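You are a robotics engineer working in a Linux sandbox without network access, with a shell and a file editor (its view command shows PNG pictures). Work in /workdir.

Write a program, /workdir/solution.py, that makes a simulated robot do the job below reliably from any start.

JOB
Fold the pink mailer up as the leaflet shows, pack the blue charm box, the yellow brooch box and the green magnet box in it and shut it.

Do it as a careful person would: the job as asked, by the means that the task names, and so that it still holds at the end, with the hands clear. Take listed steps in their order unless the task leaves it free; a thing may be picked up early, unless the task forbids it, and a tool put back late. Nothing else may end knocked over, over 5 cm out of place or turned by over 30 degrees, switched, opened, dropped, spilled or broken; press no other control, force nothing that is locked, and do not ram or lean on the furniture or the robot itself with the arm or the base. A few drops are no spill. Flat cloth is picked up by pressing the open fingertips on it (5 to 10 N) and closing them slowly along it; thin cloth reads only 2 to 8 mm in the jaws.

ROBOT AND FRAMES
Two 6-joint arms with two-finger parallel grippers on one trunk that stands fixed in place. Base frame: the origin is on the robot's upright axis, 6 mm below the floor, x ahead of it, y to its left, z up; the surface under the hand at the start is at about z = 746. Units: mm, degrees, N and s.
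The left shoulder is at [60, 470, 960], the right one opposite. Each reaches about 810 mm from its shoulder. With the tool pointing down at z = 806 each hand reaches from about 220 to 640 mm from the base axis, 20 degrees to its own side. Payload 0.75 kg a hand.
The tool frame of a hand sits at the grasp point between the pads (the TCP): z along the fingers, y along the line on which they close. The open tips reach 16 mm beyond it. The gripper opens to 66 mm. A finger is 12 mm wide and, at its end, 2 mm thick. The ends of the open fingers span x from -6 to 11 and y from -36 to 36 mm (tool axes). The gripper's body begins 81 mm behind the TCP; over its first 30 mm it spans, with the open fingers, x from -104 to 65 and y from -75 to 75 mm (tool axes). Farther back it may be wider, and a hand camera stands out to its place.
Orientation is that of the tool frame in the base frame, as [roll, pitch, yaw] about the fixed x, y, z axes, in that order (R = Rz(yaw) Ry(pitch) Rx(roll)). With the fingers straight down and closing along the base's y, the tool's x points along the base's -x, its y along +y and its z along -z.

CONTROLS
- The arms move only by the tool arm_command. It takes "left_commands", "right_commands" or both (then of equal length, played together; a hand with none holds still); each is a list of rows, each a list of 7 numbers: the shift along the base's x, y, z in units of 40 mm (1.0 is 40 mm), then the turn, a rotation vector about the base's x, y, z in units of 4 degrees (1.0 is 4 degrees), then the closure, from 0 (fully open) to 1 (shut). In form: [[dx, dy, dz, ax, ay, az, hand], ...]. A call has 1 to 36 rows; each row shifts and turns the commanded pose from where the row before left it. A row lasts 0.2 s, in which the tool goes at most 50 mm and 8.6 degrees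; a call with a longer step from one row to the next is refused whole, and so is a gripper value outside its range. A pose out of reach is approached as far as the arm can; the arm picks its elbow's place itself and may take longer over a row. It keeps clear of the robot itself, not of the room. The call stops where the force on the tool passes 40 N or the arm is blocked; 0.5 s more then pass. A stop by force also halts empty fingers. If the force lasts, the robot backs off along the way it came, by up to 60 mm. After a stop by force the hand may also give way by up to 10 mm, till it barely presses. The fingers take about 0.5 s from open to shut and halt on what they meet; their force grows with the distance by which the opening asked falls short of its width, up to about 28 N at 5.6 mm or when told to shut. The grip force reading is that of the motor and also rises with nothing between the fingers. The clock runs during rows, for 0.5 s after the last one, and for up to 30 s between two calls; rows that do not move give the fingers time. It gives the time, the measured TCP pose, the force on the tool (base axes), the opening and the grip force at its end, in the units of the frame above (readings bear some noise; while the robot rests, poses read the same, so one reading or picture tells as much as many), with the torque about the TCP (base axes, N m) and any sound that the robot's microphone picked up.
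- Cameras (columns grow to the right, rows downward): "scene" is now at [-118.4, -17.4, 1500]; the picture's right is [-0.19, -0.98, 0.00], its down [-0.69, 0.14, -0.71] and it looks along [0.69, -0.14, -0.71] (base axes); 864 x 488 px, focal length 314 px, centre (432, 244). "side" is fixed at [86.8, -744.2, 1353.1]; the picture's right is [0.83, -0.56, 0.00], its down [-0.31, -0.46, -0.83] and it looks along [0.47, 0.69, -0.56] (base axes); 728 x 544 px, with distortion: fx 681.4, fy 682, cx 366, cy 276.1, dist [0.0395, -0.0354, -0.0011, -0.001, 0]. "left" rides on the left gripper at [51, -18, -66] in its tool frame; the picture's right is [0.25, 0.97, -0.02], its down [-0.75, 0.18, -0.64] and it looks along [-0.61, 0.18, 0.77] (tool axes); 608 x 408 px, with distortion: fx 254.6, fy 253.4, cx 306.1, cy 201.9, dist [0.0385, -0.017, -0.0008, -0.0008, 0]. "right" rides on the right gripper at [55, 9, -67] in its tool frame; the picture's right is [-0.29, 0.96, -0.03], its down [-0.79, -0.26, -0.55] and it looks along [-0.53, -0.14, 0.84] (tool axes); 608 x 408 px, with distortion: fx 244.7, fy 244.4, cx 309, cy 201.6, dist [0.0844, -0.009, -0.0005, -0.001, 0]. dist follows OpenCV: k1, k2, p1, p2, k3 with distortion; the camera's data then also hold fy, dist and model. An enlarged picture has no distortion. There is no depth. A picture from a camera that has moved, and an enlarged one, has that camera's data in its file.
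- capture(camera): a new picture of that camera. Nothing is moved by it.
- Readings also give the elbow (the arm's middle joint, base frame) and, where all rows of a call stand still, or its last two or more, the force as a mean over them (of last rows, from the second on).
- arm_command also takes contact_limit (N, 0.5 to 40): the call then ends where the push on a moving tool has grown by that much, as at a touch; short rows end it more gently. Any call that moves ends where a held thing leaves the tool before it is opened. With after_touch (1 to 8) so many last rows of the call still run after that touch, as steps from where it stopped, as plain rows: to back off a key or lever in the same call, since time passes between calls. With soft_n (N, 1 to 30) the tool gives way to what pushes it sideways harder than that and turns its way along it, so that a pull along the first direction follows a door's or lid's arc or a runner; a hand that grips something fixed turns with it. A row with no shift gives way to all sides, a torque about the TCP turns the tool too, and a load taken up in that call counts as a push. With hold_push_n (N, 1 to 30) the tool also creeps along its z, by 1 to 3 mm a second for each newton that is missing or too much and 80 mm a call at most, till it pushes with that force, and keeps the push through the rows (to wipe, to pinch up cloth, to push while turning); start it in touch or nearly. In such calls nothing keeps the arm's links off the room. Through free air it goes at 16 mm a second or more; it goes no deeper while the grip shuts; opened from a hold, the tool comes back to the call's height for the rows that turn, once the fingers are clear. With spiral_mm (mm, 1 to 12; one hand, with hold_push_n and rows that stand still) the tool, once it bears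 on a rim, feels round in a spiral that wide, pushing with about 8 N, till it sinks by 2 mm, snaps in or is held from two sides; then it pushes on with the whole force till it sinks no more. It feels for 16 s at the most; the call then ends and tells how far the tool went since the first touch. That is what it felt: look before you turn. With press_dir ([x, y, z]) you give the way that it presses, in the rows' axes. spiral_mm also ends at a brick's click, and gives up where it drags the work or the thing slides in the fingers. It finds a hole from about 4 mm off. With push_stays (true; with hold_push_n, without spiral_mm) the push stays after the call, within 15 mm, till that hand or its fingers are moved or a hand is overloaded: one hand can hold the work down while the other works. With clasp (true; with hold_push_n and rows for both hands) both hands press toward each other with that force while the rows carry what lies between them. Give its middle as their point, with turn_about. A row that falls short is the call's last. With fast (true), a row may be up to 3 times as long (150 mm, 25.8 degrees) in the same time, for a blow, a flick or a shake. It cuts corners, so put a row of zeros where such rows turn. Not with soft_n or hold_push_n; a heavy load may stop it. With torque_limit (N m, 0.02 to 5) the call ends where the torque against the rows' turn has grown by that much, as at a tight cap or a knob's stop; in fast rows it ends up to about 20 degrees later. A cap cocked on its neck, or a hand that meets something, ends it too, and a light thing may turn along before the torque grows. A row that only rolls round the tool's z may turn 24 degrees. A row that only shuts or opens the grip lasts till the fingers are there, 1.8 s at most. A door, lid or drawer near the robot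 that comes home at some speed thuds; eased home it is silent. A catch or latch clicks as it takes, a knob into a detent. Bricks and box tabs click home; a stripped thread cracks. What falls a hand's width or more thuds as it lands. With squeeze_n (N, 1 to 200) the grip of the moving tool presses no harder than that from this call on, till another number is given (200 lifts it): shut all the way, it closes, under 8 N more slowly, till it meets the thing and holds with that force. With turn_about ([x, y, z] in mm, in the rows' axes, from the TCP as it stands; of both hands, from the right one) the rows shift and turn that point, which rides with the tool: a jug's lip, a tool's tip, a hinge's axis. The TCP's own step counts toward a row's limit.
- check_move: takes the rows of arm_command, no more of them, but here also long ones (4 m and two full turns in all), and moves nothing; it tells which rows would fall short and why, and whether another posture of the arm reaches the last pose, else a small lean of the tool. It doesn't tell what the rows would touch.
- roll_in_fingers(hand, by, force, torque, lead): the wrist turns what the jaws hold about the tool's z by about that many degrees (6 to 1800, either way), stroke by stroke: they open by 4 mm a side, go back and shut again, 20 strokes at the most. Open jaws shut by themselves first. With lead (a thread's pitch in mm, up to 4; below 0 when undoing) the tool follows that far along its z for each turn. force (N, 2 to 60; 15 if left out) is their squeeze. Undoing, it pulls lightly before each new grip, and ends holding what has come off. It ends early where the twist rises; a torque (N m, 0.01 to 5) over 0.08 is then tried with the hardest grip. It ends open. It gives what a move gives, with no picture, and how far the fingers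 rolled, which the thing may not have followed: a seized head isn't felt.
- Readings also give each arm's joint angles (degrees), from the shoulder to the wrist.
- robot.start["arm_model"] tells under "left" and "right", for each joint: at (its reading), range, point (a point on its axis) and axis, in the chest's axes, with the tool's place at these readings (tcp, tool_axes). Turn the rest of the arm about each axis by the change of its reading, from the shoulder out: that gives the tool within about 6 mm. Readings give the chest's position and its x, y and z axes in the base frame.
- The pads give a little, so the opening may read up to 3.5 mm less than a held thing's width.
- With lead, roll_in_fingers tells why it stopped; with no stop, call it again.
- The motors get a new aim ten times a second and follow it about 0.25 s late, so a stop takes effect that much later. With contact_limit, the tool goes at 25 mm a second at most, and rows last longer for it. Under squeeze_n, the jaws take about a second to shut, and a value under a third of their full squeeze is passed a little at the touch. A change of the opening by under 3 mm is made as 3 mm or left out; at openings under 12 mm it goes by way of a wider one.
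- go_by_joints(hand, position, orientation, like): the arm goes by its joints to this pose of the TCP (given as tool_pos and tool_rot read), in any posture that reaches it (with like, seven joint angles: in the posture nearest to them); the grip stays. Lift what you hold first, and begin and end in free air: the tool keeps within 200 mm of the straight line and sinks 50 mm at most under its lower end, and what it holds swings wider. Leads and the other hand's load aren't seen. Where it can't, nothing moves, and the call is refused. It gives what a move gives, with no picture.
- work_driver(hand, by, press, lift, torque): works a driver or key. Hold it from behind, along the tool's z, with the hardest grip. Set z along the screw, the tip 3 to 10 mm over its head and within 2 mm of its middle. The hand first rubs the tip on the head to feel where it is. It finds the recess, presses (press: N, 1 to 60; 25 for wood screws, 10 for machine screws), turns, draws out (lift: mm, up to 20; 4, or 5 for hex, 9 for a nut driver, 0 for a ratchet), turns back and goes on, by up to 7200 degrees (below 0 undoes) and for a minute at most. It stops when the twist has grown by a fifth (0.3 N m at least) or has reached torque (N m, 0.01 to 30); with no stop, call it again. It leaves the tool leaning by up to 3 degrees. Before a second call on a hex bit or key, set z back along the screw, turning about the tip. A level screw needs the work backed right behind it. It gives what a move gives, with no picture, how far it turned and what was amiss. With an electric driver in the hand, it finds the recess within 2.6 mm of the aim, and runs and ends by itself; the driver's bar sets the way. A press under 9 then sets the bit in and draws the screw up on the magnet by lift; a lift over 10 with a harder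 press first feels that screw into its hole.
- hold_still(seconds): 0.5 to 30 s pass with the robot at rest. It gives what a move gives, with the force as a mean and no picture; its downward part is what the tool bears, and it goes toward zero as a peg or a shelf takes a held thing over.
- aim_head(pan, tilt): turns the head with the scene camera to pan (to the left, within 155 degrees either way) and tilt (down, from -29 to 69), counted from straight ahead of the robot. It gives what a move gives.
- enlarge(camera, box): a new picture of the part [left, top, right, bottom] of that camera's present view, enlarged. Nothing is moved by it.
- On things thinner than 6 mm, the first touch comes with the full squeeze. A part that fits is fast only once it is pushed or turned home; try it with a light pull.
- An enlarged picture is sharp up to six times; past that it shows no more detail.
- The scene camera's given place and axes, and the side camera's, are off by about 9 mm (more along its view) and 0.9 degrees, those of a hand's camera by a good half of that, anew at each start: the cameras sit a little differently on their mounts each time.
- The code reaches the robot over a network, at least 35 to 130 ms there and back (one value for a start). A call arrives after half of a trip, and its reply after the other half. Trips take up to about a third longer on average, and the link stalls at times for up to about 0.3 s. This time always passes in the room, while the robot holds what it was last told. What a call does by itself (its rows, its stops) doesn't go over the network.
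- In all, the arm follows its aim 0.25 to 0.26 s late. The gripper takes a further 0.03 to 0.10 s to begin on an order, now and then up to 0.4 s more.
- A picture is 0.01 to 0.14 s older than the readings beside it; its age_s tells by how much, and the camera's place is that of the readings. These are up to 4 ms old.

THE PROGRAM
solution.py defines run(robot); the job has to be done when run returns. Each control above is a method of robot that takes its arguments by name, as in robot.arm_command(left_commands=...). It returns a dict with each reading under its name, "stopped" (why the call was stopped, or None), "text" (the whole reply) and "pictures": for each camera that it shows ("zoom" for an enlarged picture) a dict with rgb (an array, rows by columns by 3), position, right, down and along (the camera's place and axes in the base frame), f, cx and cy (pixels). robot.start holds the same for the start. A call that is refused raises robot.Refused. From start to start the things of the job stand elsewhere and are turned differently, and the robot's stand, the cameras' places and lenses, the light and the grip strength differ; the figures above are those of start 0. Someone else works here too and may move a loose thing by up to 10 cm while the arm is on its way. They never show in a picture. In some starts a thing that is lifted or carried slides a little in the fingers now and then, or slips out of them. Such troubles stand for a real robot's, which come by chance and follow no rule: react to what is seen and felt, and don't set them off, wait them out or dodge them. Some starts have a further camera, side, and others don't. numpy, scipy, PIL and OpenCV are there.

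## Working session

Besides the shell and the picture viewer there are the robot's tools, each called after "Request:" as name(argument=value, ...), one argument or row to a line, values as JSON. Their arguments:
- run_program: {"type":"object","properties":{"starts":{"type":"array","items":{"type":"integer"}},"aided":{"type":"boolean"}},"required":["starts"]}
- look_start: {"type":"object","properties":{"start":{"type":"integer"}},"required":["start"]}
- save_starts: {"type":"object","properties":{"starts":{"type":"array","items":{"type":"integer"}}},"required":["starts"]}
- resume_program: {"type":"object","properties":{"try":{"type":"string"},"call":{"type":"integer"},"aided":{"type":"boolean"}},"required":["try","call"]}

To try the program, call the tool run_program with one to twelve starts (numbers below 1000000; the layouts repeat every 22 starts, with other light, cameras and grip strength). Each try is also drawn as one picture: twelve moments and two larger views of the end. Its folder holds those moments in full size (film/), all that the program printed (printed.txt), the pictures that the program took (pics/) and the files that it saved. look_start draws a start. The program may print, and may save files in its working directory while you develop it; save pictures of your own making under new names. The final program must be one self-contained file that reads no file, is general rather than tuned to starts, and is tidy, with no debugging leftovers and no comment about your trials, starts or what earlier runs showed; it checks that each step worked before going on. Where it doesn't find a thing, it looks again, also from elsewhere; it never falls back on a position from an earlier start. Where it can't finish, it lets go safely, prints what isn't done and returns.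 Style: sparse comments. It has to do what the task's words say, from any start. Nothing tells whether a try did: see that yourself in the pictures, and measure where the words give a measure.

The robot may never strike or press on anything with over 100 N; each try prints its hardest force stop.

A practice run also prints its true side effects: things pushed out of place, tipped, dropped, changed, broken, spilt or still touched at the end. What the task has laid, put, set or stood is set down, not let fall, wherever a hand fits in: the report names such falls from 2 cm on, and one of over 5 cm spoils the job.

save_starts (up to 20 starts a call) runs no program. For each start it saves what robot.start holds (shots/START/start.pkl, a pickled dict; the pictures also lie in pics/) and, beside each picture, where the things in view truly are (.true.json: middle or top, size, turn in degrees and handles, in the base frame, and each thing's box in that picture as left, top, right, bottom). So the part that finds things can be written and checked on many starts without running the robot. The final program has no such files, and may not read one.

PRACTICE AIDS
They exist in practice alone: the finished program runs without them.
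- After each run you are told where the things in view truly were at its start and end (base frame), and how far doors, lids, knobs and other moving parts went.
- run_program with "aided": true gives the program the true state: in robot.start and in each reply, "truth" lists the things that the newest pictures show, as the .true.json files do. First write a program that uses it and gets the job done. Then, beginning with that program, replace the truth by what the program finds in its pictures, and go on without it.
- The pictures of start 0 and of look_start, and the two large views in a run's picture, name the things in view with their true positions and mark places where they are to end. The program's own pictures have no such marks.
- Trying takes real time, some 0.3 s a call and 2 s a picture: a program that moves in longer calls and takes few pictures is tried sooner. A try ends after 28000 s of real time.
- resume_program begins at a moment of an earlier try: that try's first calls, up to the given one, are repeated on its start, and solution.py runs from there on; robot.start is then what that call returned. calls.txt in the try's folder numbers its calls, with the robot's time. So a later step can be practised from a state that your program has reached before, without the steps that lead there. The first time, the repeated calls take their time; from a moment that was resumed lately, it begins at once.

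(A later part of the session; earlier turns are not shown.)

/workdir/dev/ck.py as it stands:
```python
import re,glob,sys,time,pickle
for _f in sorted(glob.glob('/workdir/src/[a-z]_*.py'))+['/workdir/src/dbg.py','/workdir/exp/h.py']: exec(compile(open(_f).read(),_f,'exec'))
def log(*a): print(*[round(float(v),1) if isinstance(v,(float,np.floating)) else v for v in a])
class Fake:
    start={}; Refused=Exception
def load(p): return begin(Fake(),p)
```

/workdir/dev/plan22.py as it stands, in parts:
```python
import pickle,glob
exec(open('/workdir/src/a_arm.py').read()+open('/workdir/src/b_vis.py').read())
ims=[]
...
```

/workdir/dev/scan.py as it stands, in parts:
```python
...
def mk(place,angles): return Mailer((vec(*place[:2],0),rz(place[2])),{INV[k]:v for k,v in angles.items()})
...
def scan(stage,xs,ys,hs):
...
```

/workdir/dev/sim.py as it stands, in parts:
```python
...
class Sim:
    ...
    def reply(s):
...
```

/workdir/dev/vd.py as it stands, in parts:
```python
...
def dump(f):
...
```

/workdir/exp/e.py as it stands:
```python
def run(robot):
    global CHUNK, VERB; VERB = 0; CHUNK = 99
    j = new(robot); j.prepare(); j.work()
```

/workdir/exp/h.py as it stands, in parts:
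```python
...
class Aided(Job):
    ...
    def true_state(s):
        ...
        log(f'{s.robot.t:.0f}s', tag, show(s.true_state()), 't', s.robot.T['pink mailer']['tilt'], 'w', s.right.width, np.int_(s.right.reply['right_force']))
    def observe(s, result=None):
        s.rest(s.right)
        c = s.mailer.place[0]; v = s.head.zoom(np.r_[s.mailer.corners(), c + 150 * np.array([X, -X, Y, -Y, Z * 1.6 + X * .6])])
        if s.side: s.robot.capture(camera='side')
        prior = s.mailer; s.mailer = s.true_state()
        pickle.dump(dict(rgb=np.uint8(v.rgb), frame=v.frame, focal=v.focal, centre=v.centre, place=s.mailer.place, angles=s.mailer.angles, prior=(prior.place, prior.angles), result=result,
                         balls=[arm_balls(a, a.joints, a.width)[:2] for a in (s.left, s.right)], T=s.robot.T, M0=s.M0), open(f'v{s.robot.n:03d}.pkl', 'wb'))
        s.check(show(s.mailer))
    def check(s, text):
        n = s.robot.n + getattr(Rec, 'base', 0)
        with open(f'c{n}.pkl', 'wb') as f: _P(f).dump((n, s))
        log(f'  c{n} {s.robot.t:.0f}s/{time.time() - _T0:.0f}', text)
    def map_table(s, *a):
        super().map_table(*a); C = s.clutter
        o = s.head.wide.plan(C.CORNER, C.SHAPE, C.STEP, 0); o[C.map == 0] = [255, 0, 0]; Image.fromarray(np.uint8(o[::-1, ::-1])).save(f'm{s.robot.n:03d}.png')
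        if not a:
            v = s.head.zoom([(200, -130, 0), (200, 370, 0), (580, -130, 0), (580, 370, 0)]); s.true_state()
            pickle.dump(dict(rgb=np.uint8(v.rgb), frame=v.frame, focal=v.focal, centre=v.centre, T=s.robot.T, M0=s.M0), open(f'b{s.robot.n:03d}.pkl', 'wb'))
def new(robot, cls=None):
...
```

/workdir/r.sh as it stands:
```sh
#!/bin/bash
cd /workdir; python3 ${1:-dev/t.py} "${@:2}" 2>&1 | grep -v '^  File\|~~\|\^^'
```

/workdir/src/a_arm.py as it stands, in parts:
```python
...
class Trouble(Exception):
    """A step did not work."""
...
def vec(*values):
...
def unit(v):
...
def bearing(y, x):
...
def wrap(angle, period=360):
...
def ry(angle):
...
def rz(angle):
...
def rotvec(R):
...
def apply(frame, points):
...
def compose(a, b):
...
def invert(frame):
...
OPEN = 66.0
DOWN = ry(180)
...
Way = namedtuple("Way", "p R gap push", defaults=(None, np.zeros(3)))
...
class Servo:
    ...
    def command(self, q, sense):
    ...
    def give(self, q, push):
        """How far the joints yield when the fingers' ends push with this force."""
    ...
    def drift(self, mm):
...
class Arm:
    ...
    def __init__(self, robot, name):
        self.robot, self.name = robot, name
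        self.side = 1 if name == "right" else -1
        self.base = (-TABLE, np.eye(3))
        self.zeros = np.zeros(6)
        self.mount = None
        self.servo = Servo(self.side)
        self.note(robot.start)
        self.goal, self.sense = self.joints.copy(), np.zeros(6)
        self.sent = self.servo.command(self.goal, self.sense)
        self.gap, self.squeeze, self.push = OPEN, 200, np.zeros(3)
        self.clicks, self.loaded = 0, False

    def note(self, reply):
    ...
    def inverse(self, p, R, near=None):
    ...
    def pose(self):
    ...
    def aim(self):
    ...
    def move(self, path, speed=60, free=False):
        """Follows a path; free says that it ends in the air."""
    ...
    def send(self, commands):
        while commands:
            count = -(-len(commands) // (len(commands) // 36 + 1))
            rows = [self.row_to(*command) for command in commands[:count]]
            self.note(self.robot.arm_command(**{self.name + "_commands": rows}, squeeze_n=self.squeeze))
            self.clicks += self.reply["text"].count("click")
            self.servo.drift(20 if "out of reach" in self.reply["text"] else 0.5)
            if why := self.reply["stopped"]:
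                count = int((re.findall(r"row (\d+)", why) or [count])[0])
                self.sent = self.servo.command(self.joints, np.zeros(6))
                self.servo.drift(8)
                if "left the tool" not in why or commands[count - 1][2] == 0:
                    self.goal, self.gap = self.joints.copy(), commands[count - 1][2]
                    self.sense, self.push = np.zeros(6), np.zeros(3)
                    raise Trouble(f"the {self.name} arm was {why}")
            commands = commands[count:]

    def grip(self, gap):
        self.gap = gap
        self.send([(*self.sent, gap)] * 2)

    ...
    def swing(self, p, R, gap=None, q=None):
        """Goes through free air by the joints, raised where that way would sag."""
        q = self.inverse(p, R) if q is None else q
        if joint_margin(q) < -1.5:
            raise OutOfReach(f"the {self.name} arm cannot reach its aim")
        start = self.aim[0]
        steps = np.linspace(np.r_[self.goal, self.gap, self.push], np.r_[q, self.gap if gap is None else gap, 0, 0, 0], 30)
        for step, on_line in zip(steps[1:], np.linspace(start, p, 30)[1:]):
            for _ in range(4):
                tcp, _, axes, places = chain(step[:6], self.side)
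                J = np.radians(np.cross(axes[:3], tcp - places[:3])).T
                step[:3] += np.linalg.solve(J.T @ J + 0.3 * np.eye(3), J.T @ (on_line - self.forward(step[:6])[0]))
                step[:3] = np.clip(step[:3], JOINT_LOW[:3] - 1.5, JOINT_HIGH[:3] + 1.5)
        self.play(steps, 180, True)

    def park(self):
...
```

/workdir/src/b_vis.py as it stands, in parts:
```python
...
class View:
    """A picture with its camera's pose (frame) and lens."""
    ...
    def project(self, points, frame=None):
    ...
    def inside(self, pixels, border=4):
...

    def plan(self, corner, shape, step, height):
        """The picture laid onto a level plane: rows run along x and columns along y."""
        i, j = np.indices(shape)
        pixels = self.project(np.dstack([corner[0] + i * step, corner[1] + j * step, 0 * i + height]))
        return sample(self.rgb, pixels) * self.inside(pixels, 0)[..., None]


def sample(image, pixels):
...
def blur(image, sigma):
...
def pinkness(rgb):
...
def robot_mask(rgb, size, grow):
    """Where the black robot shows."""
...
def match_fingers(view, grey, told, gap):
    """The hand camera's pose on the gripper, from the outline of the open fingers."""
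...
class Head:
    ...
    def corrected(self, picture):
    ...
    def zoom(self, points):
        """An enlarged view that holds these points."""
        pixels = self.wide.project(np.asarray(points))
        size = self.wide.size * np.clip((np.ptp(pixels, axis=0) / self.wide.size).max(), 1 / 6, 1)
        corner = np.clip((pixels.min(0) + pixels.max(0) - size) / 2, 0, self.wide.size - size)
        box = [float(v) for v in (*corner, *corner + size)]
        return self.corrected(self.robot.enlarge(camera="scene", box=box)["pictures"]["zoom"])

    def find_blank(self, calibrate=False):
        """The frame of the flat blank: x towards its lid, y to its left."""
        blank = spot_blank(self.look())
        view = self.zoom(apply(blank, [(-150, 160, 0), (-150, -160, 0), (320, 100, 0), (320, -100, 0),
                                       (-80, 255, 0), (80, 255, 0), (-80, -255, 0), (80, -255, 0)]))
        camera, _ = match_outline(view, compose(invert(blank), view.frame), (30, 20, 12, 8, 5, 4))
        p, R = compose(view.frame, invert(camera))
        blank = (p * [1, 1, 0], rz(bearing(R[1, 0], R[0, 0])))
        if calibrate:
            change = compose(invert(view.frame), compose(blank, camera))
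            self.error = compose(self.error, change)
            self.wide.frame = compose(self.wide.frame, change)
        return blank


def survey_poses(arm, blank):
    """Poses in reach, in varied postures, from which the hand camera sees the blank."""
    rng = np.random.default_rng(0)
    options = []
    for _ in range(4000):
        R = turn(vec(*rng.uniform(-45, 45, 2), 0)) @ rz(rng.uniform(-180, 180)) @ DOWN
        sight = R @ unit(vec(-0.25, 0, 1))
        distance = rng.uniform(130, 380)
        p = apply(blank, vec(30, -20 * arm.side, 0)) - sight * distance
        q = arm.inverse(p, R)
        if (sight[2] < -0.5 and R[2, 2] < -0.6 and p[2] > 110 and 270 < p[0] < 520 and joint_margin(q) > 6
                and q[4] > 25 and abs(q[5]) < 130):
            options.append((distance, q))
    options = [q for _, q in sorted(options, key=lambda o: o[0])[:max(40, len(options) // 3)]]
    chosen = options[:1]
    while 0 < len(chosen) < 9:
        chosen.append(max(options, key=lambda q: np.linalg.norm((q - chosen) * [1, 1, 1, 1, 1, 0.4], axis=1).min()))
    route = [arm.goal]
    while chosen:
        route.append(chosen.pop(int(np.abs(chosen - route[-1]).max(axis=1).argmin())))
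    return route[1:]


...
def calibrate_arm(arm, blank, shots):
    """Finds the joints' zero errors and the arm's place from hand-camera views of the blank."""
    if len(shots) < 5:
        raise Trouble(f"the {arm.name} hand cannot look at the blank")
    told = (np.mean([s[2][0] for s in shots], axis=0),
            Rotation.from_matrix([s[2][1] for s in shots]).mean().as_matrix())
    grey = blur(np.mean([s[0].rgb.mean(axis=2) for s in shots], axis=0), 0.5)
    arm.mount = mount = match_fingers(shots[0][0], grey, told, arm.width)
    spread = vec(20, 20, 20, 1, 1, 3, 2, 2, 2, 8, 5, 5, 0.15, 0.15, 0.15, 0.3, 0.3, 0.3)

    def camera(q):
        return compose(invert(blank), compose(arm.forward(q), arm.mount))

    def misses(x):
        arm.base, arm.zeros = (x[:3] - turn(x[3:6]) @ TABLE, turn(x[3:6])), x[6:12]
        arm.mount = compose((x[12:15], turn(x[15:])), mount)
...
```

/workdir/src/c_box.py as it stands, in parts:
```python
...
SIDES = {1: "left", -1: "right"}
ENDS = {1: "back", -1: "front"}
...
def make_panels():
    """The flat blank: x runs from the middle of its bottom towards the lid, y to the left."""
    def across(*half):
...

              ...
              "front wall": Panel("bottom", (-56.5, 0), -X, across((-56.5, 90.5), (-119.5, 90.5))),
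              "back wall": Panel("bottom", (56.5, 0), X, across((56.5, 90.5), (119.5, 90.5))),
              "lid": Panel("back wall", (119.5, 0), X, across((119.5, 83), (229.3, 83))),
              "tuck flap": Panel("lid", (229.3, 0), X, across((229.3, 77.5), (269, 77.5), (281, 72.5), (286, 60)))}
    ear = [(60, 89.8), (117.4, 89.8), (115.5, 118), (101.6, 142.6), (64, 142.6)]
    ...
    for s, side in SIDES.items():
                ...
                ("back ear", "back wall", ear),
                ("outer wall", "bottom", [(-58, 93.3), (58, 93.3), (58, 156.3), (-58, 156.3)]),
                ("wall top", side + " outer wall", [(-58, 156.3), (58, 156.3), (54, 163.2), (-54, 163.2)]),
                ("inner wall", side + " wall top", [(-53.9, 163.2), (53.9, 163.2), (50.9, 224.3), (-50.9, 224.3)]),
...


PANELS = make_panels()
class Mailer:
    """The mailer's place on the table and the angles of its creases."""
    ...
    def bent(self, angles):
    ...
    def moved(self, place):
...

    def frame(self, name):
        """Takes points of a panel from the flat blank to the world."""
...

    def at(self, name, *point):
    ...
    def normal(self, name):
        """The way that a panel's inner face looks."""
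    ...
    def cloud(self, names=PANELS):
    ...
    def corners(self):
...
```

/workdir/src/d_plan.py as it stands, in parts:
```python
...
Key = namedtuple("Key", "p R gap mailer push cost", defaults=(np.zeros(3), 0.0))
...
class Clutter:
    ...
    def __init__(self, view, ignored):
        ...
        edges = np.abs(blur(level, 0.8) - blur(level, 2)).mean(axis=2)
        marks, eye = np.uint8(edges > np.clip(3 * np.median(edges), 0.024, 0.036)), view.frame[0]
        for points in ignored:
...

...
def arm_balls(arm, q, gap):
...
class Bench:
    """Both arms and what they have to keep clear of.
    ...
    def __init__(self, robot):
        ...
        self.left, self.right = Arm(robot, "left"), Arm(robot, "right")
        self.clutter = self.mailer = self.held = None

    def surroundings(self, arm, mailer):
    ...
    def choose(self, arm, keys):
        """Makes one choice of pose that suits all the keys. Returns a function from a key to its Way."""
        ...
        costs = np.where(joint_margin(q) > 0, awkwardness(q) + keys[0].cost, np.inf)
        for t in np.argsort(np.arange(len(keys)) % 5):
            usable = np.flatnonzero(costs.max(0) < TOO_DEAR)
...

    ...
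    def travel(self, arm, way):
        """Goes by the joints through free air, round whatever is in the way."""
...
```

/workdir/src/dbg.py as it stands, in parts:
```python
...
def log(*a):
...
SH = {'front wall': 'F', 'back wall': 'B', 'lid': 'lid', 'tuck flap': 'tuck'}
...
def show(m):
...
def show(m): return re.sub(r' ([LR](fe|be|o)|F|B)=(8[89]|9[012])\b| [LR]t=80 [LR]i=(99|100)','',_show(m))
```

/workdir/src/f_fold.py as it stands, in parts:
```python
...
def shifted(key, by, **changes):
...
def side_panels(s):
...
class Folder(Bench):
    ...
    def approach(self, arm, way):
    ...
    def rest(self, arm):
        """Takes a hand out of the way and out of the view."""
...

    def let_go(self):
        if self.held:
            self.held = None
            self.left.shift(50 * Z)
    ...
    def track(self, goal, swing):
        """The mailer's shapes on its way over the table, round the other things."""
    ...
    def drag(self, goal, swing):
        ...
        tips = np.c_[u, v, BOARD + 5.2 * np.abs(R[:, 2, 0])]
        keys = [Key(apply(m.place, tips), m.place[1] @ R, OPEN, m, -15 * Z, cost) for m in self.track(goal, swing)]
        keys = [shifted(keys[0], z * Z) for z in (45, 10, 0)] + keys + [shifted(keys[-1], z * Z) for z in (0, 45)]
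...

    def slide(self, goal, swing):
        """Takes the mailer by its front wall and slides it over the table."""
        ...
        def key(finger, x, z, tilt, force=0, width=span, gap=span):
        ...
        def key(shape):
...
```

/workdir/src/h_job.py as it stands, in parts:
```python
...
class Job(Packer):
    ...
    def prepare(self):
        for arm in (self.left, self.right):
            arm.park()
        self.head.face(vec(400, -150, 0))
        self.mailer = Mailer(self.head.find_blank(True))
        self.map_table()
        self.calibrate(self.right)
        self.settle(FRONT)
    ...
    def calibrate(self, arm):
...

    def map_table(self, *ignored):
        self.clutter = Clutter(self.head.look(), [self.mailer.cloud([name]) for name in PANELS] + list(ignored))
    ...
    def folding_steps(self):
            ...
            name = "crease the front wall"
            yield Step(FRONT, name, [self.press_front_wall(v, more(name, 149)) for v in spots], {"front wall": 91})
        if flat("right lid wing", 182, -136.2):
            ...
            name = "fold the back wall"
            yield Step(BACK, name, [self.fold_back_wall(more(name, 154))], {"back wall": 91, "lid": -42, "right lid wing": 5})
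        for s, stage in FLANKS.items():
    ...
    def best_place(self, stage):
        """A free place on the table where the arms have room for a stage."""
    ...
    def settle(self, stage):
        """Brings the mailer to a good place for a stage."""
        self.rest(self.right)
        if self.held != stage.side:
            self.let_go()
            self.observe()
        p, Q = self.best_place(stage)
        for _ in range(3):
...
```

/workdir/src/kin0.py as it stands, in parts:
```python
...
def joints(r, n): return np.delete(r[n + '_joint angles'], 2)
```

View /workdir/pics/s.png

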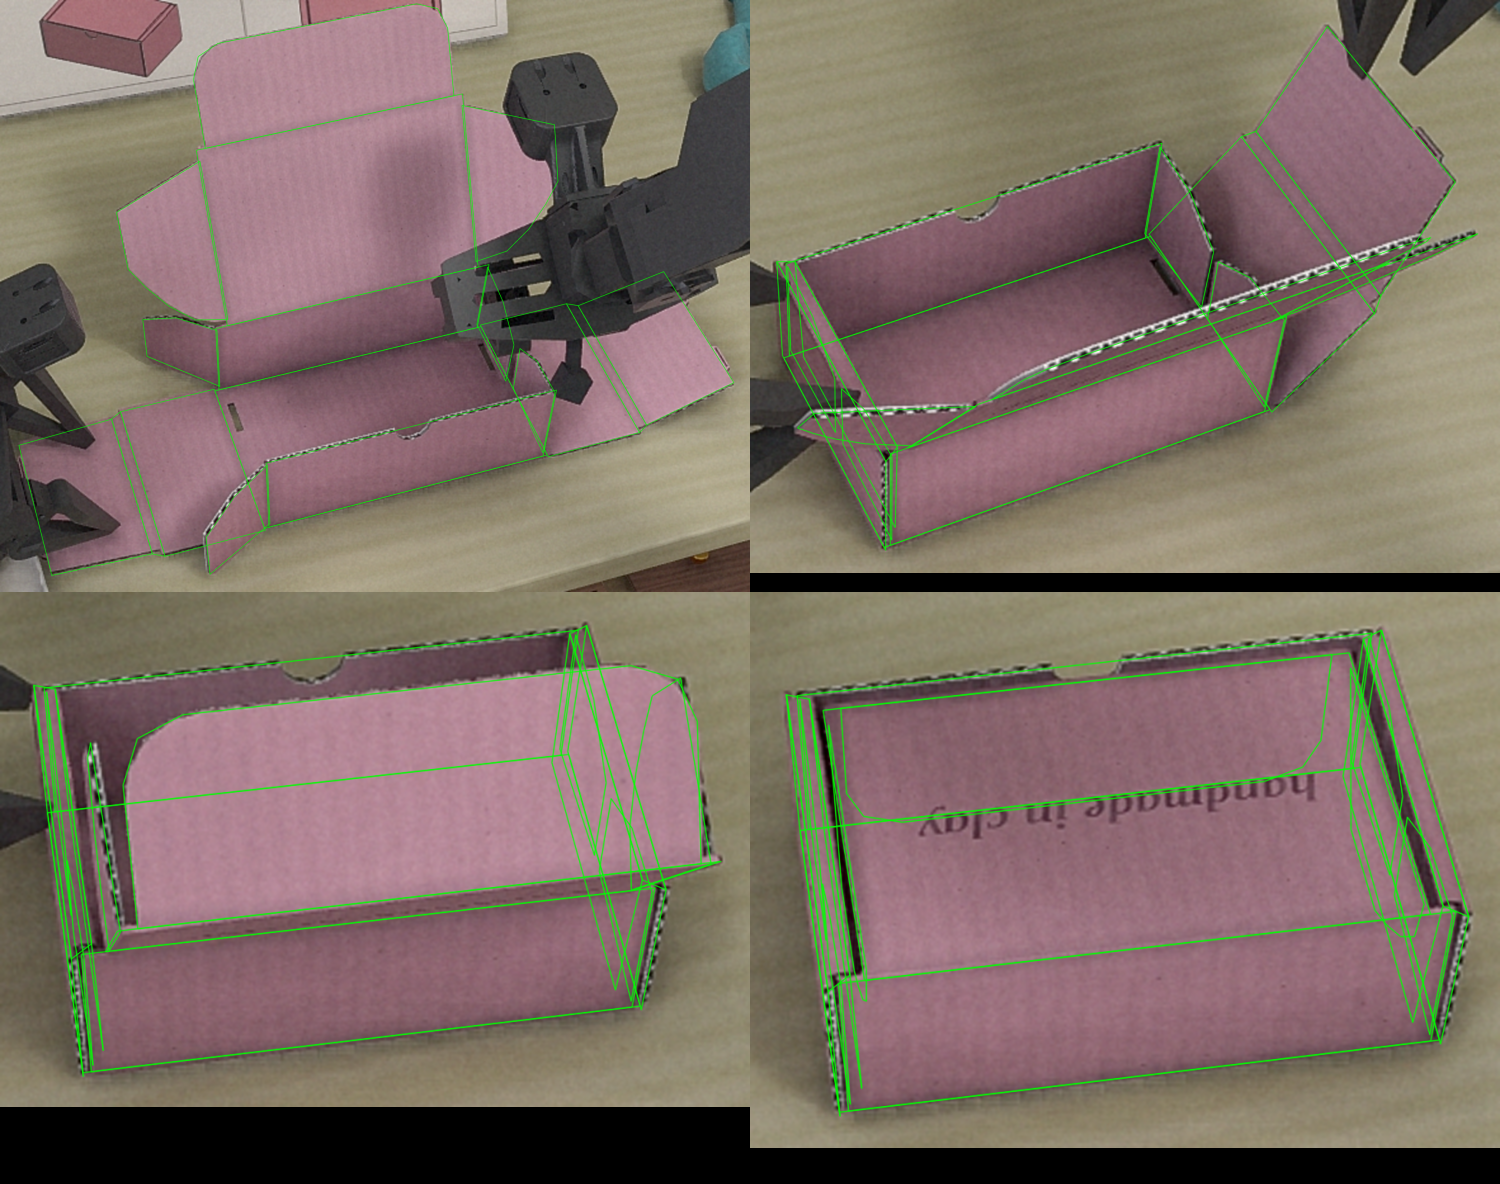

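```bash
cd /workdir && cat > src/e_see.py <<'E'
# ---------------------------------------------------------------- seeing the mailer's shape

def rim_samples():
    """Short pieces of the panels' cut edges and creases: panel, middle, span and whether it is a crease."""
    rows = []
    for i, (name, panel) in enumerate(PANELS.items()):
        for a, b in zip(panel.outline, np.roll(panel.outline, -1, axis=0)):
            n = int(np.linalg.norm(b - a) / 7) + 1
            for p in a + (b - a) * (np.arange(n)[:, None] + 0.5) / n:
                if not any(o.parent == name and (p - o.origin) @ o.out > -1.5 for o in PANELS.values()):
                    rows.append((i, p, (b - a) / n, abs((p - panel.origin) @ panel.out) < 0.1))
    return map(np.array, zip(*rows))


RIM_PANEL, RIM_MIDDLE, RIM_SPAN, RIM_CREASE = rim_samples()
OUTLINES = np.array([p.outline[np.minimum(np.arange(8), len(p.outline) - 1)] for p in PANELS.values()])
CHAINS = [("back wall", "lid"), ("lid", "tuck flap")] + [
    (f"{side} {a}", f"{side} inner wall") for side in SIDES.values() for a in ("outer wall", "wall top")]


class Sight:
    """Rates shapes of the mailer by how well they explain the pink area and the edges in one view."""

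    def __init__(self, view, tint, balls):
        self.view = view
        pink = np.clip((blur(pinkness(view.rgb), 1) - np.mean(tint)) * 3 / (tint[1] - tint[0]), -1, 1)
        hidden = cv2.morphologyEx(robot_mask(view.rgb, 5, 1) & (pink < 0), cv2.MORPH_OPEN, np.ones((7, 7)))
        for centre, radius in balls:
            size = radius * view.focal[0] / np.linalg.norm(centre - view.frame[0])
            cv2.circle(hidden, np.int32(view.project(centre)).tolist(), int(size) + 2, 1, -1)
        known = 1 - np.float32(cv2.dilate(hidden, np.ones((9, 9))))
        self.pink = np.float32(pink * known)
        gy, gx = np.gradient(np.log(blur(view.rgb, 0.7) + 20), axis=(0, 1))
        tensor = np.dstack([(a * b).sum(2) * known for a, b in ((gy, gy), (gx, -2 * gy), (gx, gx))])
        tensor /= 12 * np.median(blur(tensor[..., 0] + tensor[..., 2], 2)[known > 0])
        self.scales = [np.dstack([blur(tensor, sigma) * sigma / 1.5, known]) for sigma in (3.5, 1.5)]
        self.edges = self.scales[-1]

    def silhouette(self, polygons):
        mask = np.zeros(self.pink.shape, np.uint8)
        for polygon in np.int32(polygons * 16):
            cv2.fillConvexPoly(mask, polygon, 1, cv2.LINE_8, 4)
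        return mask

    def merit(self, mailer):
        p, R = map(np.array, zip(*map(mailer.frame, PANELS)))
        eye = self.view.frame[0]
        polygons = self.view.project(p[:, None] + OUTLINES @ np.swapaxes(R, 1, 2))
        points, spans = (np.einsum("nij,nj->ni", R[RIM_PANEL], v) for v in (RIM_MIDDLE, RIM_SPAN))
        points += p[RIM_PANEL]
        pixels = self.view.project(points)
        steps = self.view.project(points + spans) - pixels
        facing = (unit(eye - p) * R[..., 2]).sum(1)
        normals = R[..., 2] * np.sign(facing)[:, None]
        sides = unit(np.roll(polygons, -1, axis=1) - polygons)[..., ::-1] * [1, -1] * np.sign(facing)[:, None, None]
        i, k = np.nonzero((points @ normals.T - (p * normals).sum(1) < -2)
                          & ((pixels[:, None] > polygons.min(1) - 4) & (pixels[:, None] < polygons.max(1) + 4)).all(2))
        depth = np.einsum("nej,nej->ne", pixels[i, None] - polygons[k], sides[k]).min(1)
        far = (np.cross(spans, R[RIM_PANEL, :, 2]) * (eye - points)).sum(1) < 0
        seen = np.where(far, np.clip(np.abs(facing) * 16 - 0.5, 0, 1)[RIM_PANEL], 1.0) * self.view.inside(pixels)
        np.minimum.at(seen, i, np.clip(-depth / 3 - 0.7, 0, 1))
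        (x, y), found = unit(steps).T, sample(self.edges, pixels[None])[0].T
        energy = np.sqrt(np.abs(found[0] * x * x + found[1] * x * y + found[2] * y * y))
        worth = np.where(RIM_CREASE, 0.5, 1) * (np.log1p(energy) - np.where(RIM_CREASE, 0.3, 0.5))
        mask = self.silhouette(polygons)
        area = cv2.mean(self.pink, mask)[0] * cv2.countNonZero(mask)
        return area / 12 + (worth * seen * found[3]) @ np.linalg.norm(steps, axis=1)

    def locate(self, mailer):
        """The mailer moved to where its silhouette fits best."""
        def coarse(image):
            return cv2.resize(np.float32(image), None, fx=0.25, fy=0.25, interpolation=cv2.INTER_AREA)

        options, pink = [mailer], np.pad(coarse(self.pink), 45)
        for swing in range(-30, 31, 5):
            m = mailer.shifted(0, 0, swing)
            for _ in range(2):
                polygons = np.array([self.view.project(apply(m.frame(n), o)) for n, o in zip(PANELS, OUTLINES)])
                peak = cv2.minMaxLoc(cv2.matchTemplate(pink, coarse(self.silhouette(polygons)), cv2.TM_CCORR))[3]
                middle = m.corners().mean(0)
                J = self.view.project(middle + np.eye(3)[:2]) - self.view.project(middle)
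                m = m.shifted(*np.linalg.solve(J.T, 4 * (vec(*peak) - 45)), 0)
            options.append(m)
        return max(options, key=self.merit)

    def fit(self, before, result):
        """The shape that is seen, given the shape before a step and the angles that this step was to give."""
        expected = before.angles | result

        def merit(m):
            off = [(abs(m[name] - angle), name in result) for name, angle in expected.items()]
            return self.merit(m) - sum(4 * np.log1p(d / 10) if free else 9 * np.log1p(d / 3) for d, free in off)

        def along(m, names, changes):
            return max((m.bent({n: m[n] + s * d for n, s in zip(names, (1, -1))}) for d in changes), key=merit)

        def polish(m, step):
            for axis in np.diag([step, step, step / 2]):
                for direction in (axis, -axis):
                    while merit(m.shifted(*direction)) > merit(m):
                        m = m.shifted(*direction)
            return m

        self.edges, fits = self.scales[0], []
        for m in [before.bent(result)] + [before] * bool(result):
            m = polish(self.locate(m), 3)
            for name in expected:
                low = 0 if "wall" in name else -65
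                m = along(m, [name], [0, *np.arange(low, 121, 5 if name in result else 8) - m[name]])
            for names in CHAINS + [[name] for name in result]:
                m = along(m, names, range(-24, 25, 4))
            fits.append(polish(m, 1.5))
        self.edges = self.scales[1]
        m = max(fits, key=merit)
        for step in (3, 2, 1, 0.7):
            m = polish(m, step / 2)
            for names in [[name] for name in expected] + CHAINS:
                m = along(m, names, [0, -step, step, expected[names[0]] - m[names[0]]])
        return m

    def agreement(self, mailer):
        """From -1 to 1: how much of this shape is pink, and how little of the band round it."""
        mask = self.silhouette(np.array([self.view.project(apply(mailer.frame(n), o)) for n, o in zip(PANELS, OUTLINES)]))
        kernel = np.ones((25, 25))
        band = 2.0 * mask - cv2.erode(mask, kernel) - cv2.dilate(mask, kernel)
        return (band * self.pink).sum() / (np.abs(band * self.pink).sum() + 1)


E
python3 - <<'E'
s=open('/workdir/src/c_box.py').read()
s=s.replace('''    def frame(self, name):''','''    def shifted(self, x, y, swing):
        return self.moved((self.place[0] + (x, y, 0), rz(self.heading + swing)))

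    def frame(self, name):''')
open('/workdir/src/c_box.py','w').write(s)
E
cat > dev/t.py <<'E'
exec(open('/workdir/dev/vd.py').read())
rng=np.random.default_rng(0); prev=None
v,m,d=dump('runs/024_start0/v006.pkl'); pk=pinkness(v.rgb); print(np.median(sample(pk,v.project(m.cloud())[None])),np.median(pk))
for f in sum([sorted(glob.glob(f'runs/{r}*/v*.pkl')) for r in ('041','043','047','048','050','051','052','053')],[]):
    v,m,d=dump(f)
    if prev is None: prev=Mailer(m.place)
    res={n:m[n]+rng.normal()*7 for n in SH if abs(m[n]-prev[n])>12 and not ('ear' in n and m[n]<0)}
    t=time.time(); S=Sight(v,(0,.5),[b for c,r in d['balls'] for b in zip(c,r)])
    e=S.fit(prev.moved(m.place).shifted(*rng.normal(size=3)*[20,20,8]),res); prev=m
    print(f[5:8],f[-7:-4],f'{time.time()-t:.0f}s {S.agreement(e):.2f}',(e.place[0]-m.place[0])[:2],f'{wrap(e.heading-m.heading):.1f}',' '.join(f'{SH[n]}{"*"*(n in res)} {m[n]:.0f}>{e[n]:.0f}' for n in SH if abs(e[n]-m[n])>2.5))
E
OMP_NUM_THREADS=1 ./r.sh
```

```text
0.4040342 -0.048405647
041 014 2s 0.95 [-0.15  1.39] -0.4 Lw 0>3 Ro 0>3 Rw* 17>20
041 029 2s 0.96 [ 0.7  -0.04] -0.1 Lbe 1>-1 Rfe -31>0
041 048 2s 0.96 [-1.75 -0.21] -0.4 Rfe -31>-35 Rt 0>-3
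041 063 2s 0.93 [-0.55 -0.51] -0.2 Rt 0>-4
041 078 2s 0.90 [-0.88 -0.07] -0.3 Lo 0>3 Lt -0>-4 Rbe* 91>102 Ro 0>4 Rt 0>-5 Rw 19>15
043 017 2s 0.93 [0.15 0.32] -0.7 tuck 0>-5 Lfe -31>-34 Lbe -41>-38 Ri 20>17 Rw 19>9
047 026 2s 0.92 [-0.21 -0.14] -0.5 Lbe -41>-38 Rt* 80>76
048 004 1s 0.88 [-1.05  1.34] -1.2 Lfe -31>-36 Lw 1>6
048 019 1s 0.53 [ 15.48 -72.57] 1.4 F 90>100 B 91>-14 lid -32>-41 Lfe -31>19 Lo 0>32 Lt -0>16 Lw 1>5 Rbe 90>-50
050 013 2s 0.94 [-0.49  0.18] 0.0 Lo -0>4 Li* 15>9 Ri 100>108
050 027 2s 0.95 [-0.32 -0.04] -0.0 Ri 99>108
050 042 2s 0.93 [-0.81  0.04] -0.6 B 91>95 lid -32>-36 Lbe* 44>-3 Lo 0>3 Lt 0>-3 Lw 1>-2 Ri 99>107 Rw 19>16
050 056 2s 0.95 [0.98 0.14] -0.3 Lbe* 90>85 Li 15>18 Ri 99>108
050 070 2s 0.93 [-0.88  0.52] 0.0 B 91>94 lid -32>-35 Lo* 49>51 Li 17>13 Lw 1>-2 Ri 99>108 Rw 19>14
050 083 2s 0.89 [-0.52  0.13] -0.1 Lt* 80>77 Ri 99>107
051 004 1s 0.90 [0.54 0.55] 0.1 Ri 99>107
051 018 1s 0.92 [-0.48 -0.1 ] -0.3 Rfe 90>97 Rbe 90>83 Ri 99>107
051 023 1s 0.91 [-0.74  0.17] -0.1 Rfe 90>98 Ri 99>107
051 037 2s 0.89 [1.13 0.05] 0.2 tuck -9>-3 Lw* 87>91 Rbe 90>84 Ri 99>107 Rw 19>23
051 051 2s 0.92 [-0.4   0.84] -0.6 B 91>88 tuck -15>-9 Rfe 90>111 Ro 90>94 Ri 99>107
051 065 2s 0.91 [-1.04 -0.05] 0.3 tuck* 70>73 Rfe 90>111 Rbe 90>84 Ro 90>96 Ri 99>108
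052 030 2s 0.94 [ 0.56 -0.49] -0.5 tuck* 53>56 Rfe 90>84 Ro 90>97 Ri 99>107
053 036 2s 0.88 [0.48 0.87] 0.5 F 89>93 tuck* 88>41 Lt 80>90 Li 99>5 Ro 90>95 Rt 80>88
053 039 1s 0.95 [ 0.04 -0.12] 0.3 lid 92>88 Rbe 90>84 Ri 99>107
```

```bash
cd /workdir && python3 - <<'E'
s=open('src/e_see.py').read()
i=s.index('    def fit(self, before'); j=s.index('    def agreement')
s=s[:i]+'''    def align(self, mailer, step):
        """Takes out the small error of a hand camera's aim."""
        best = self.merit(mailer)
        for change in np.r_[np.eye(2), -np.eye(2)].repeat(2, axis=0) * step:
            self.view.centre += change
            if (merit := self.merit(mailer)) > best:
                best = merit
            else:
                self.view.centre -= change

'''+s[j:]+'''def fit_shape(sights, before, result, fixed=()):
    """The shape that is seen, given the shape before a step and the angles that this step was to give."""
    expected = {name: angle for name, angle in (before.angles | result).items() if name not in fixed}
    chains = [names for names in CHAINS if set(names) <= set(expected)]

    def merit(m):
        off = [(abs(m[name] - angle), name in result) for name, angle in expected.items()]
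        doubt = sum(4 * np.log1p(d / 10) if free else 14 * np.log1p(d / 3) for d, free in off)
        return sum(sight.merit(m) for sight in sights) - doubt

    def along(m, names, changes):
        return max((m.bent({n: m[n] + s * d for n, s in zip(names, (1, -1))}) for d in changes), key=merit)

    def polish(m, step):
        best = sights[0].merit(m)
        for change in np.r_[np.eye(3), -np.eye(3)] * [step, step, step / 2]:
            while (trial := sights[0].merit(m.shifted(*change))) > best:
                m, best = m.shifted(*change), trial
        for sight in sights[1:]:
            sight.align(m, min(step, 1))
        return m

    fits = []
    for m in [before.bent(result)] + [before] * bool(result):
        m = polish(sights[0].locate(m), 3)
        for name in expected:
            low = 0 if "wall" in name else -65
            m = along(m, [name], [0, *np.arange(low, 121, 5 if name in result else 8) - m[name]])
        for names in chains + [[name] for name in result if name in expected]:
            m = along(m, names, range(-24, 25, 4))
        fits.append(polish(m, 1.5))
    for sight in sights:
        sight.edges = sight.fine_edges
    m = max(fits, key=merit)
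    for step in (3, 2, 1, 0.7):
        m = polish(m, step / 2)
        for names in [[name] for name in expected] + chains:
            m = along(m, names, [0, -step, step, expected[names[0]] - m[names[0]]])
    return m


'''
s=s.replace('''        self.scales = [np.dstack([blur(tensor, sigma) * sigma / 1.5, known]) for sigma in (3.5, 1.5)]
        self.edges = self.scales[-1]
''','''        self.edges, self.fine_edges = (np.dstack([blur(tensor, sigma) * sigma / 1.5, known]) for sigma in (3.5, 1.5))
''').replace('''            size = radius * view.focal[0] / np.linalg.norm(centre - view.frame[0])
            cv2.circle(hidden, np.int32(view.project(centre)).tolist(), int(size) + 2, 1, -1)
''','''            if (depth := (centre - view.frame[0]) @ view.frame[1][:, 2]) > 2 * radius + 20:
                cv2.circle(hidden, np.int32(view.project(centre)).tolist(), int(radius * view.focal[0] / depth) + 2, 1, -1)
''')
open('src/e_see.py','w').write(s)

s=open('src/b_vis.py').read()
i=s.index('        """An enlarged view that holds'); j=s.index('    def find_blank')
s=s[:i]+'''        return self.corrected(self.robot.enlarge(camera="scene", box=self.wide.box(points))["pictures"]["zoom"])

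'''+s[j:]
s=s.replace('''    def plan(self, corner''','''    def box(self, points):
        """The part of the picture to enlarge so that it holds these points."""
        pixels = self.project(np.asarray(points))
        size = self.size * np.clip((np.ptp(pixels, axis=0) / self.size).max(), 1 / 6, 1)
        corner = np.clip((pixels.min(0) + pixels.max(0) - size) / 2, 0, self.size - size)
        return [float(v) for v in (*corner, *corner + size)]

    def plan(self, corner''')
s=s.replace('''def survey_poses(''','''def hand_zoom(arm, points):
    """An enlarged view of these points from a calibrated hand's camera."""
    wide = View(arm.robot.start["pictures"][arm.name]) if not hasattr(arm, "wide") else arm.wide
    wide.frame = compose(arm.pose, arm.mount)
    view = View(arm.robot.enlarge(camera=arm.name, box=wide.box(points))["pictures"]["zoom"])
    view.frame = wide.frame
    return view


def survey_poses(''').replace('''    wide = View(arm.robot.start["pictures"][arm.name]) if not hasattr(arm, "wide") else arm.wide
    wide.frame = compose(arm.pose, arm.mount)
    view = View(arm.robot.enlarge(camera=arm.name, box=wide.box(points))["pictures"]["zoom"])
    view.frame = wide.frame
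''','''    arm.wide.frame = compose(arm.pose, arm.mount)
    view = View(arm.robot.enlarge(camera=arm.name, box=arm.wide.box(points))["pictures"]["zoom"])
    view.frame = arm.wide.frame
''').replace("    arm.mount = mount = match_fingers(shots[0][0],","    arm.wide = shots[0][0]\n    arm.mount = mount = match_fingers(arm.wide,")
open('src/b_vis.py','w').write(s)

s=open('src/a_arm.py').read()
s=s.replace("        self.mount = None\n","        self.mount = self.wide = self.partner = None\n")
i=s.index('                self.sent = self.servo.command(self.joints, np.zeros(6))'); j=s.index('            commands = commands[count:]')
s=s[:i]+'''                log('   stop', self.reply['left_force'], self.reply['right_force'])
                self.partner.follow_stop(self.reply)
                self.sent = self.servo.command(self.joints, np.zeros(6))
                self.servo.drift(8)
                if "left the tool" not in why or commands[count - 1][2] == 0:
                    self.goal, self.gap = self.joints.copy(), commands[count - 1][2]
                    self.sense, self.push = np.zeros(6), np.zeros(3)
                    raise Trouble(f"the {self.name} arm was {why}")
'''+s[j:]
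s=s.replace('''    def grip(self, gap):''','''    def follow_stop(self, reply):
        """A stop of the other arm may have taken away this one's push, too; if so, builds it up again."""
        self.note(reply)
        self.servo.drift(6)
        if self.push.any() and reply[self.name + "_force"][2] < -0.5 * self.push[2]:
            way = Way(*self.aim, push=self.push)
            self.sent, self.push = self.servo.command(self.joints, np.zeros(6)), np.zeros(3)
            self.move([way])

    def grip(self, gap):''')
open('src/a_arm.py','w').write(s)

s=open('src/d_plan.py').read()
s=s.replace('''        self.clutter = self.mailer = self.held = None
''','''        self.left.partner, self.right.partner = self.right, self.left
        self.clutter = self.mailer = self.held = None
''')
s=s.replace('''        for t in np.argsort(np.arange''','''        for cost, key in zip(costs, keys):
            if key.push.any():  # near its shoulder an arm is too stiff to press gently
                cost += np.clip(300 - np.linalg.norm((key.p - arm.shoulder)[..., :2], axis=-1), 0, None) ** 2 / 40
        for t in np.argsort(np.arange''').replace("np.clip(3 * np.median(edges), 0.024, 0.036)","np.clip(2.5 * np.median(edges), 0.018, 0.03)")
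open('src/d_plan.py','w').write(s)

s=open('src/f_fold.py').read()
i=s.index('        keys = [Key(apply(m.place, tips)'); j=s.index('    def slide(')
s=s[:i]+'''        keys = [Key(apply(m.place, tips), m.place[1] @ R, OPEN, m, -14 * Z, cost) for m in self.track(goal, swing)]
        keys = [shifted(keys[0], z * Z) for z in (45, 10, 0)] + keys + [shifted(keys[-1], z * Z) for z in (0, 45)]
        ways = list(map((yield from self.choose(arm, keys)), keys))
        self.approach(arm, ways[0])
        arm.move(ways[1:2], 50, True)
        arm.move([ways[2], ways[2]._replace(push=-7 * Z)], 25)
        higher = np.clip(arm.pose[0] - ways[2].p, -3, 3) * Z
        pulls = 4.5 * unit(np.gradient([way.p for way in ways[3:-2]], axis=0))
        arm.move([Way(way.p + higher, way.R, OPEN, way.push + pull) for way, pull in zip(ways[3:], pulls)], 35)
        log('   drag', higher[2], arm.reply['right_force'], arm.pose[0] - ways[-3].p, apply(invert(self.mailer.place), ways[2].p))
        self.mailer = keys[-1].mailer
        arm.move([Way(*arm.pose), Way(arm.pose[0] + 45 * Z, arm.pose[1])], 50, True)

'''+s[j:]
s=s.replace('''    def let_go(self):''','''    def stand_back(self):
        """Turns the right hand's camera on the mailer from the side."""
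        arm, middle = self.right, self.mailer.place[0] + 50 * Z
        sight = unit(vec(-0.1, 0.66, -0.75))
        R = ry(-bearing(sight[0], -sight[2])) @ rz(90) @ ry(10 - bearing(sight[1], -sight[2])) @ DOWN
        p = middle - 300 * sight
        if np.linalg.norm(arm.aim[0] - p) > 30 or arm.gap < OPEN:
            self.travel(arm, Way(p, R, OPEN))

    def let_go(self):''')
open('src/f_fold.py','w').write(s)

s=open('src/h_job.py').read()
s=s.replace('''        self.map_table()
        self.calibrate(self.right)''','''        pink = pinkness(self.head.wide.rgb)
        card = np.median(sample(pink, self.head.wide.project(self.mailer.cloud())[None]))
        self.tint = (max(0, np.median(pink[robot_mask(self.head.wide.rgb, 3, 3) == 0])), card)
        log('tint', *self.tint)
        self.map_table()
        self.calibrate(self.right)''')
s=s.replace('''    def map_table(self''','''    def locked(self, s):
        outer, top, inner = (self.mailer[name] for name in side_panels(s))
        return outer > 80 and top + inner > 165

    def observe(self, result=None):
        """Looks at the mailer with the head and the right hand, and updates its place and shape."""
        self.stand_back()
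        fixed = {}
        for s in filter(self.locked, SIDES):
            fixed |= dict(zip(side_panels(s), (90, 80, 100)))
            fixed |= {name: 90 for end in ENDS.values() for name in (f"{end} wall", f"{SIDES[s]} {end} ear")}
        before, result = self.before.moved(self.mailer.place).bent(fixed), result or {}
        balls = [ball for arm in (self.left, self.right) for ball in zip(*arm_balls(arm, arm.joints, arm.width)[:2])]
        for margin in (35, 150):
            corners = np.r_[before.corners(), before.bent(result).corners()]
            points = (corners[:, None] + margin * np.array([X, -X, Y, -Y])).reshape(-1, 3)
            sights = [Sight(view, self.tint, balls) for view in (self.head.zoom(points), hand_zoom(self.right, points))]
            self.debug = (sights, before, result, fixed, balls)
            shape = fit_shape(sights, before, result, fixed)
            if sights[0].agreement(shape) > 0.7:
                self.mailer = self.before = shape
                return
        raise Trouble("the mailer cannot be made out")

    def map_table(self''').replace("        self.mailer = Mailer(self.head.find_blank(True))","        self.mailer = self.before = Mailer(self.head.find_blank(True))")
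s=s.replace("        outer, top, inner = (self.mailer[name] for name in side_panels(s))\n        return outer","        outer, top, inner = (self.before[name] for name in side_panels(s))\n        return outer")
s=s.replace("        self.rest(self.right)\n        if self.held != stage.side:\n","        if self.held and self.held != stage.side:\n")
i=s.index("        p, Q = self.best_place(stage)"); j=s.index("            if self.held:\n                self.let_go()")
s=s[:i]+'''        for _ in range(4):
            p, Q = self.best_place(stage)
            swing = rotvec(Q @ self.mailer.place[1].T)[2]
            if np.linalg.norm(p - self.mailer.place[0]) < 6 and abs(swing) < 3:
                break
'''+s[j:]
s=s.replace("            self.rest(self.right)\n","").replace("        arm.park()\n        self.observe()","        if arm is self.left:\n            arm.park()\n        self.observe()")
s=s.replace('{"front wall": 91})','{"front wall": 91, "left front ear": -22, "right front ear": -22})').replace('"right lid wing": 5})','"right lid wing": 5, "left back ear": -28, "right back ear": -28})')
open('src/h_job.py','w').write(s)

s=open('exp/h.py').read()
i=s.index('    def observe('); j=s.index('    def check(')
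s=s[:i]+'''    def observe(s, result=None):
        n0 = s.robot.n
        try: super().observe(result)
        finally:
            sights, before, result, fixed, balls = s.debug; s.debug = None; T = s.robot.T; e = s.mailer; t = s.true_state() if T else e
            pickle.dump(dict(views=[dict(rgb=np.uint8(g.view.rgb), frame=g.view.frame, focal=g.view.focal, centre=g.view.centre) for g in sights], place=t.place, angles=t.angles, est=(e.place, e.angles), before=(before.place, before.angles),
                             result=result, fixed=fixed, balls=balls, tint=s.tint, T=T, M0=s.M0), open(f'v{s.robot.n + getattr(Rec, "base", 0):03d}.pkl', 'wb'))
        d = (e.place[0] - t.place[0])[:2]; ag = [g.agreement(e) for g in sights]
        s.check(show(e) + (f' ag {ag[0]:.2f} {ag[1]:.2f}' if min(ag) < .84 else '') + (f' ERR {d}' if np.abs(d).max() > 2 else '') + ''.join(f' [{SH[n]} is {t[n]:.0f}]' for n in SH if abs(t[n] - e[n]) > 3.5))
'''+s[j:]
s=s.replace("; s.true_state()\n","; s.robot.T and s.true_state()\n")
open('exp/h.py','w').write(s)
E
./b.sh exp/h.py exp/e.py; cat > dev/t.py <<'E'
exec(open('/workdir/dev/scan.py').read())
Bench.travel=lambda s,a,w: print(w.p,w.R[:,2],a.inverse(w.p,w.R))
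for p in ((340,-100,0),(450,-100,0),(350,-430,0),(470,-300,0)):
    J.mailer=mk(p,{}); J.stand_back()
E
./r.sh
```

```text
[ 369.9 -297.2  274.1] [-0.1  0.5 -0.8] [ 10.7  -2.5 104.5  32.6  80.7 -83.4]
[ 479.9 -297.2  274.1] [-0.1  0.5 -0.8] [  8.1  18.1  77.   32.1  87.9 -81.8]
[ 379.9 -627.2  274.1] [-0.1  0.5 -0.8] [ -37.8   15.4   80.9   21.1  108.2 -123.4]
[ 499.9 -497.2  274.1] [-0.1  0.5 -0.8] [ -16.4   25.7   65.1   28.8  104.1 -100.9]
```

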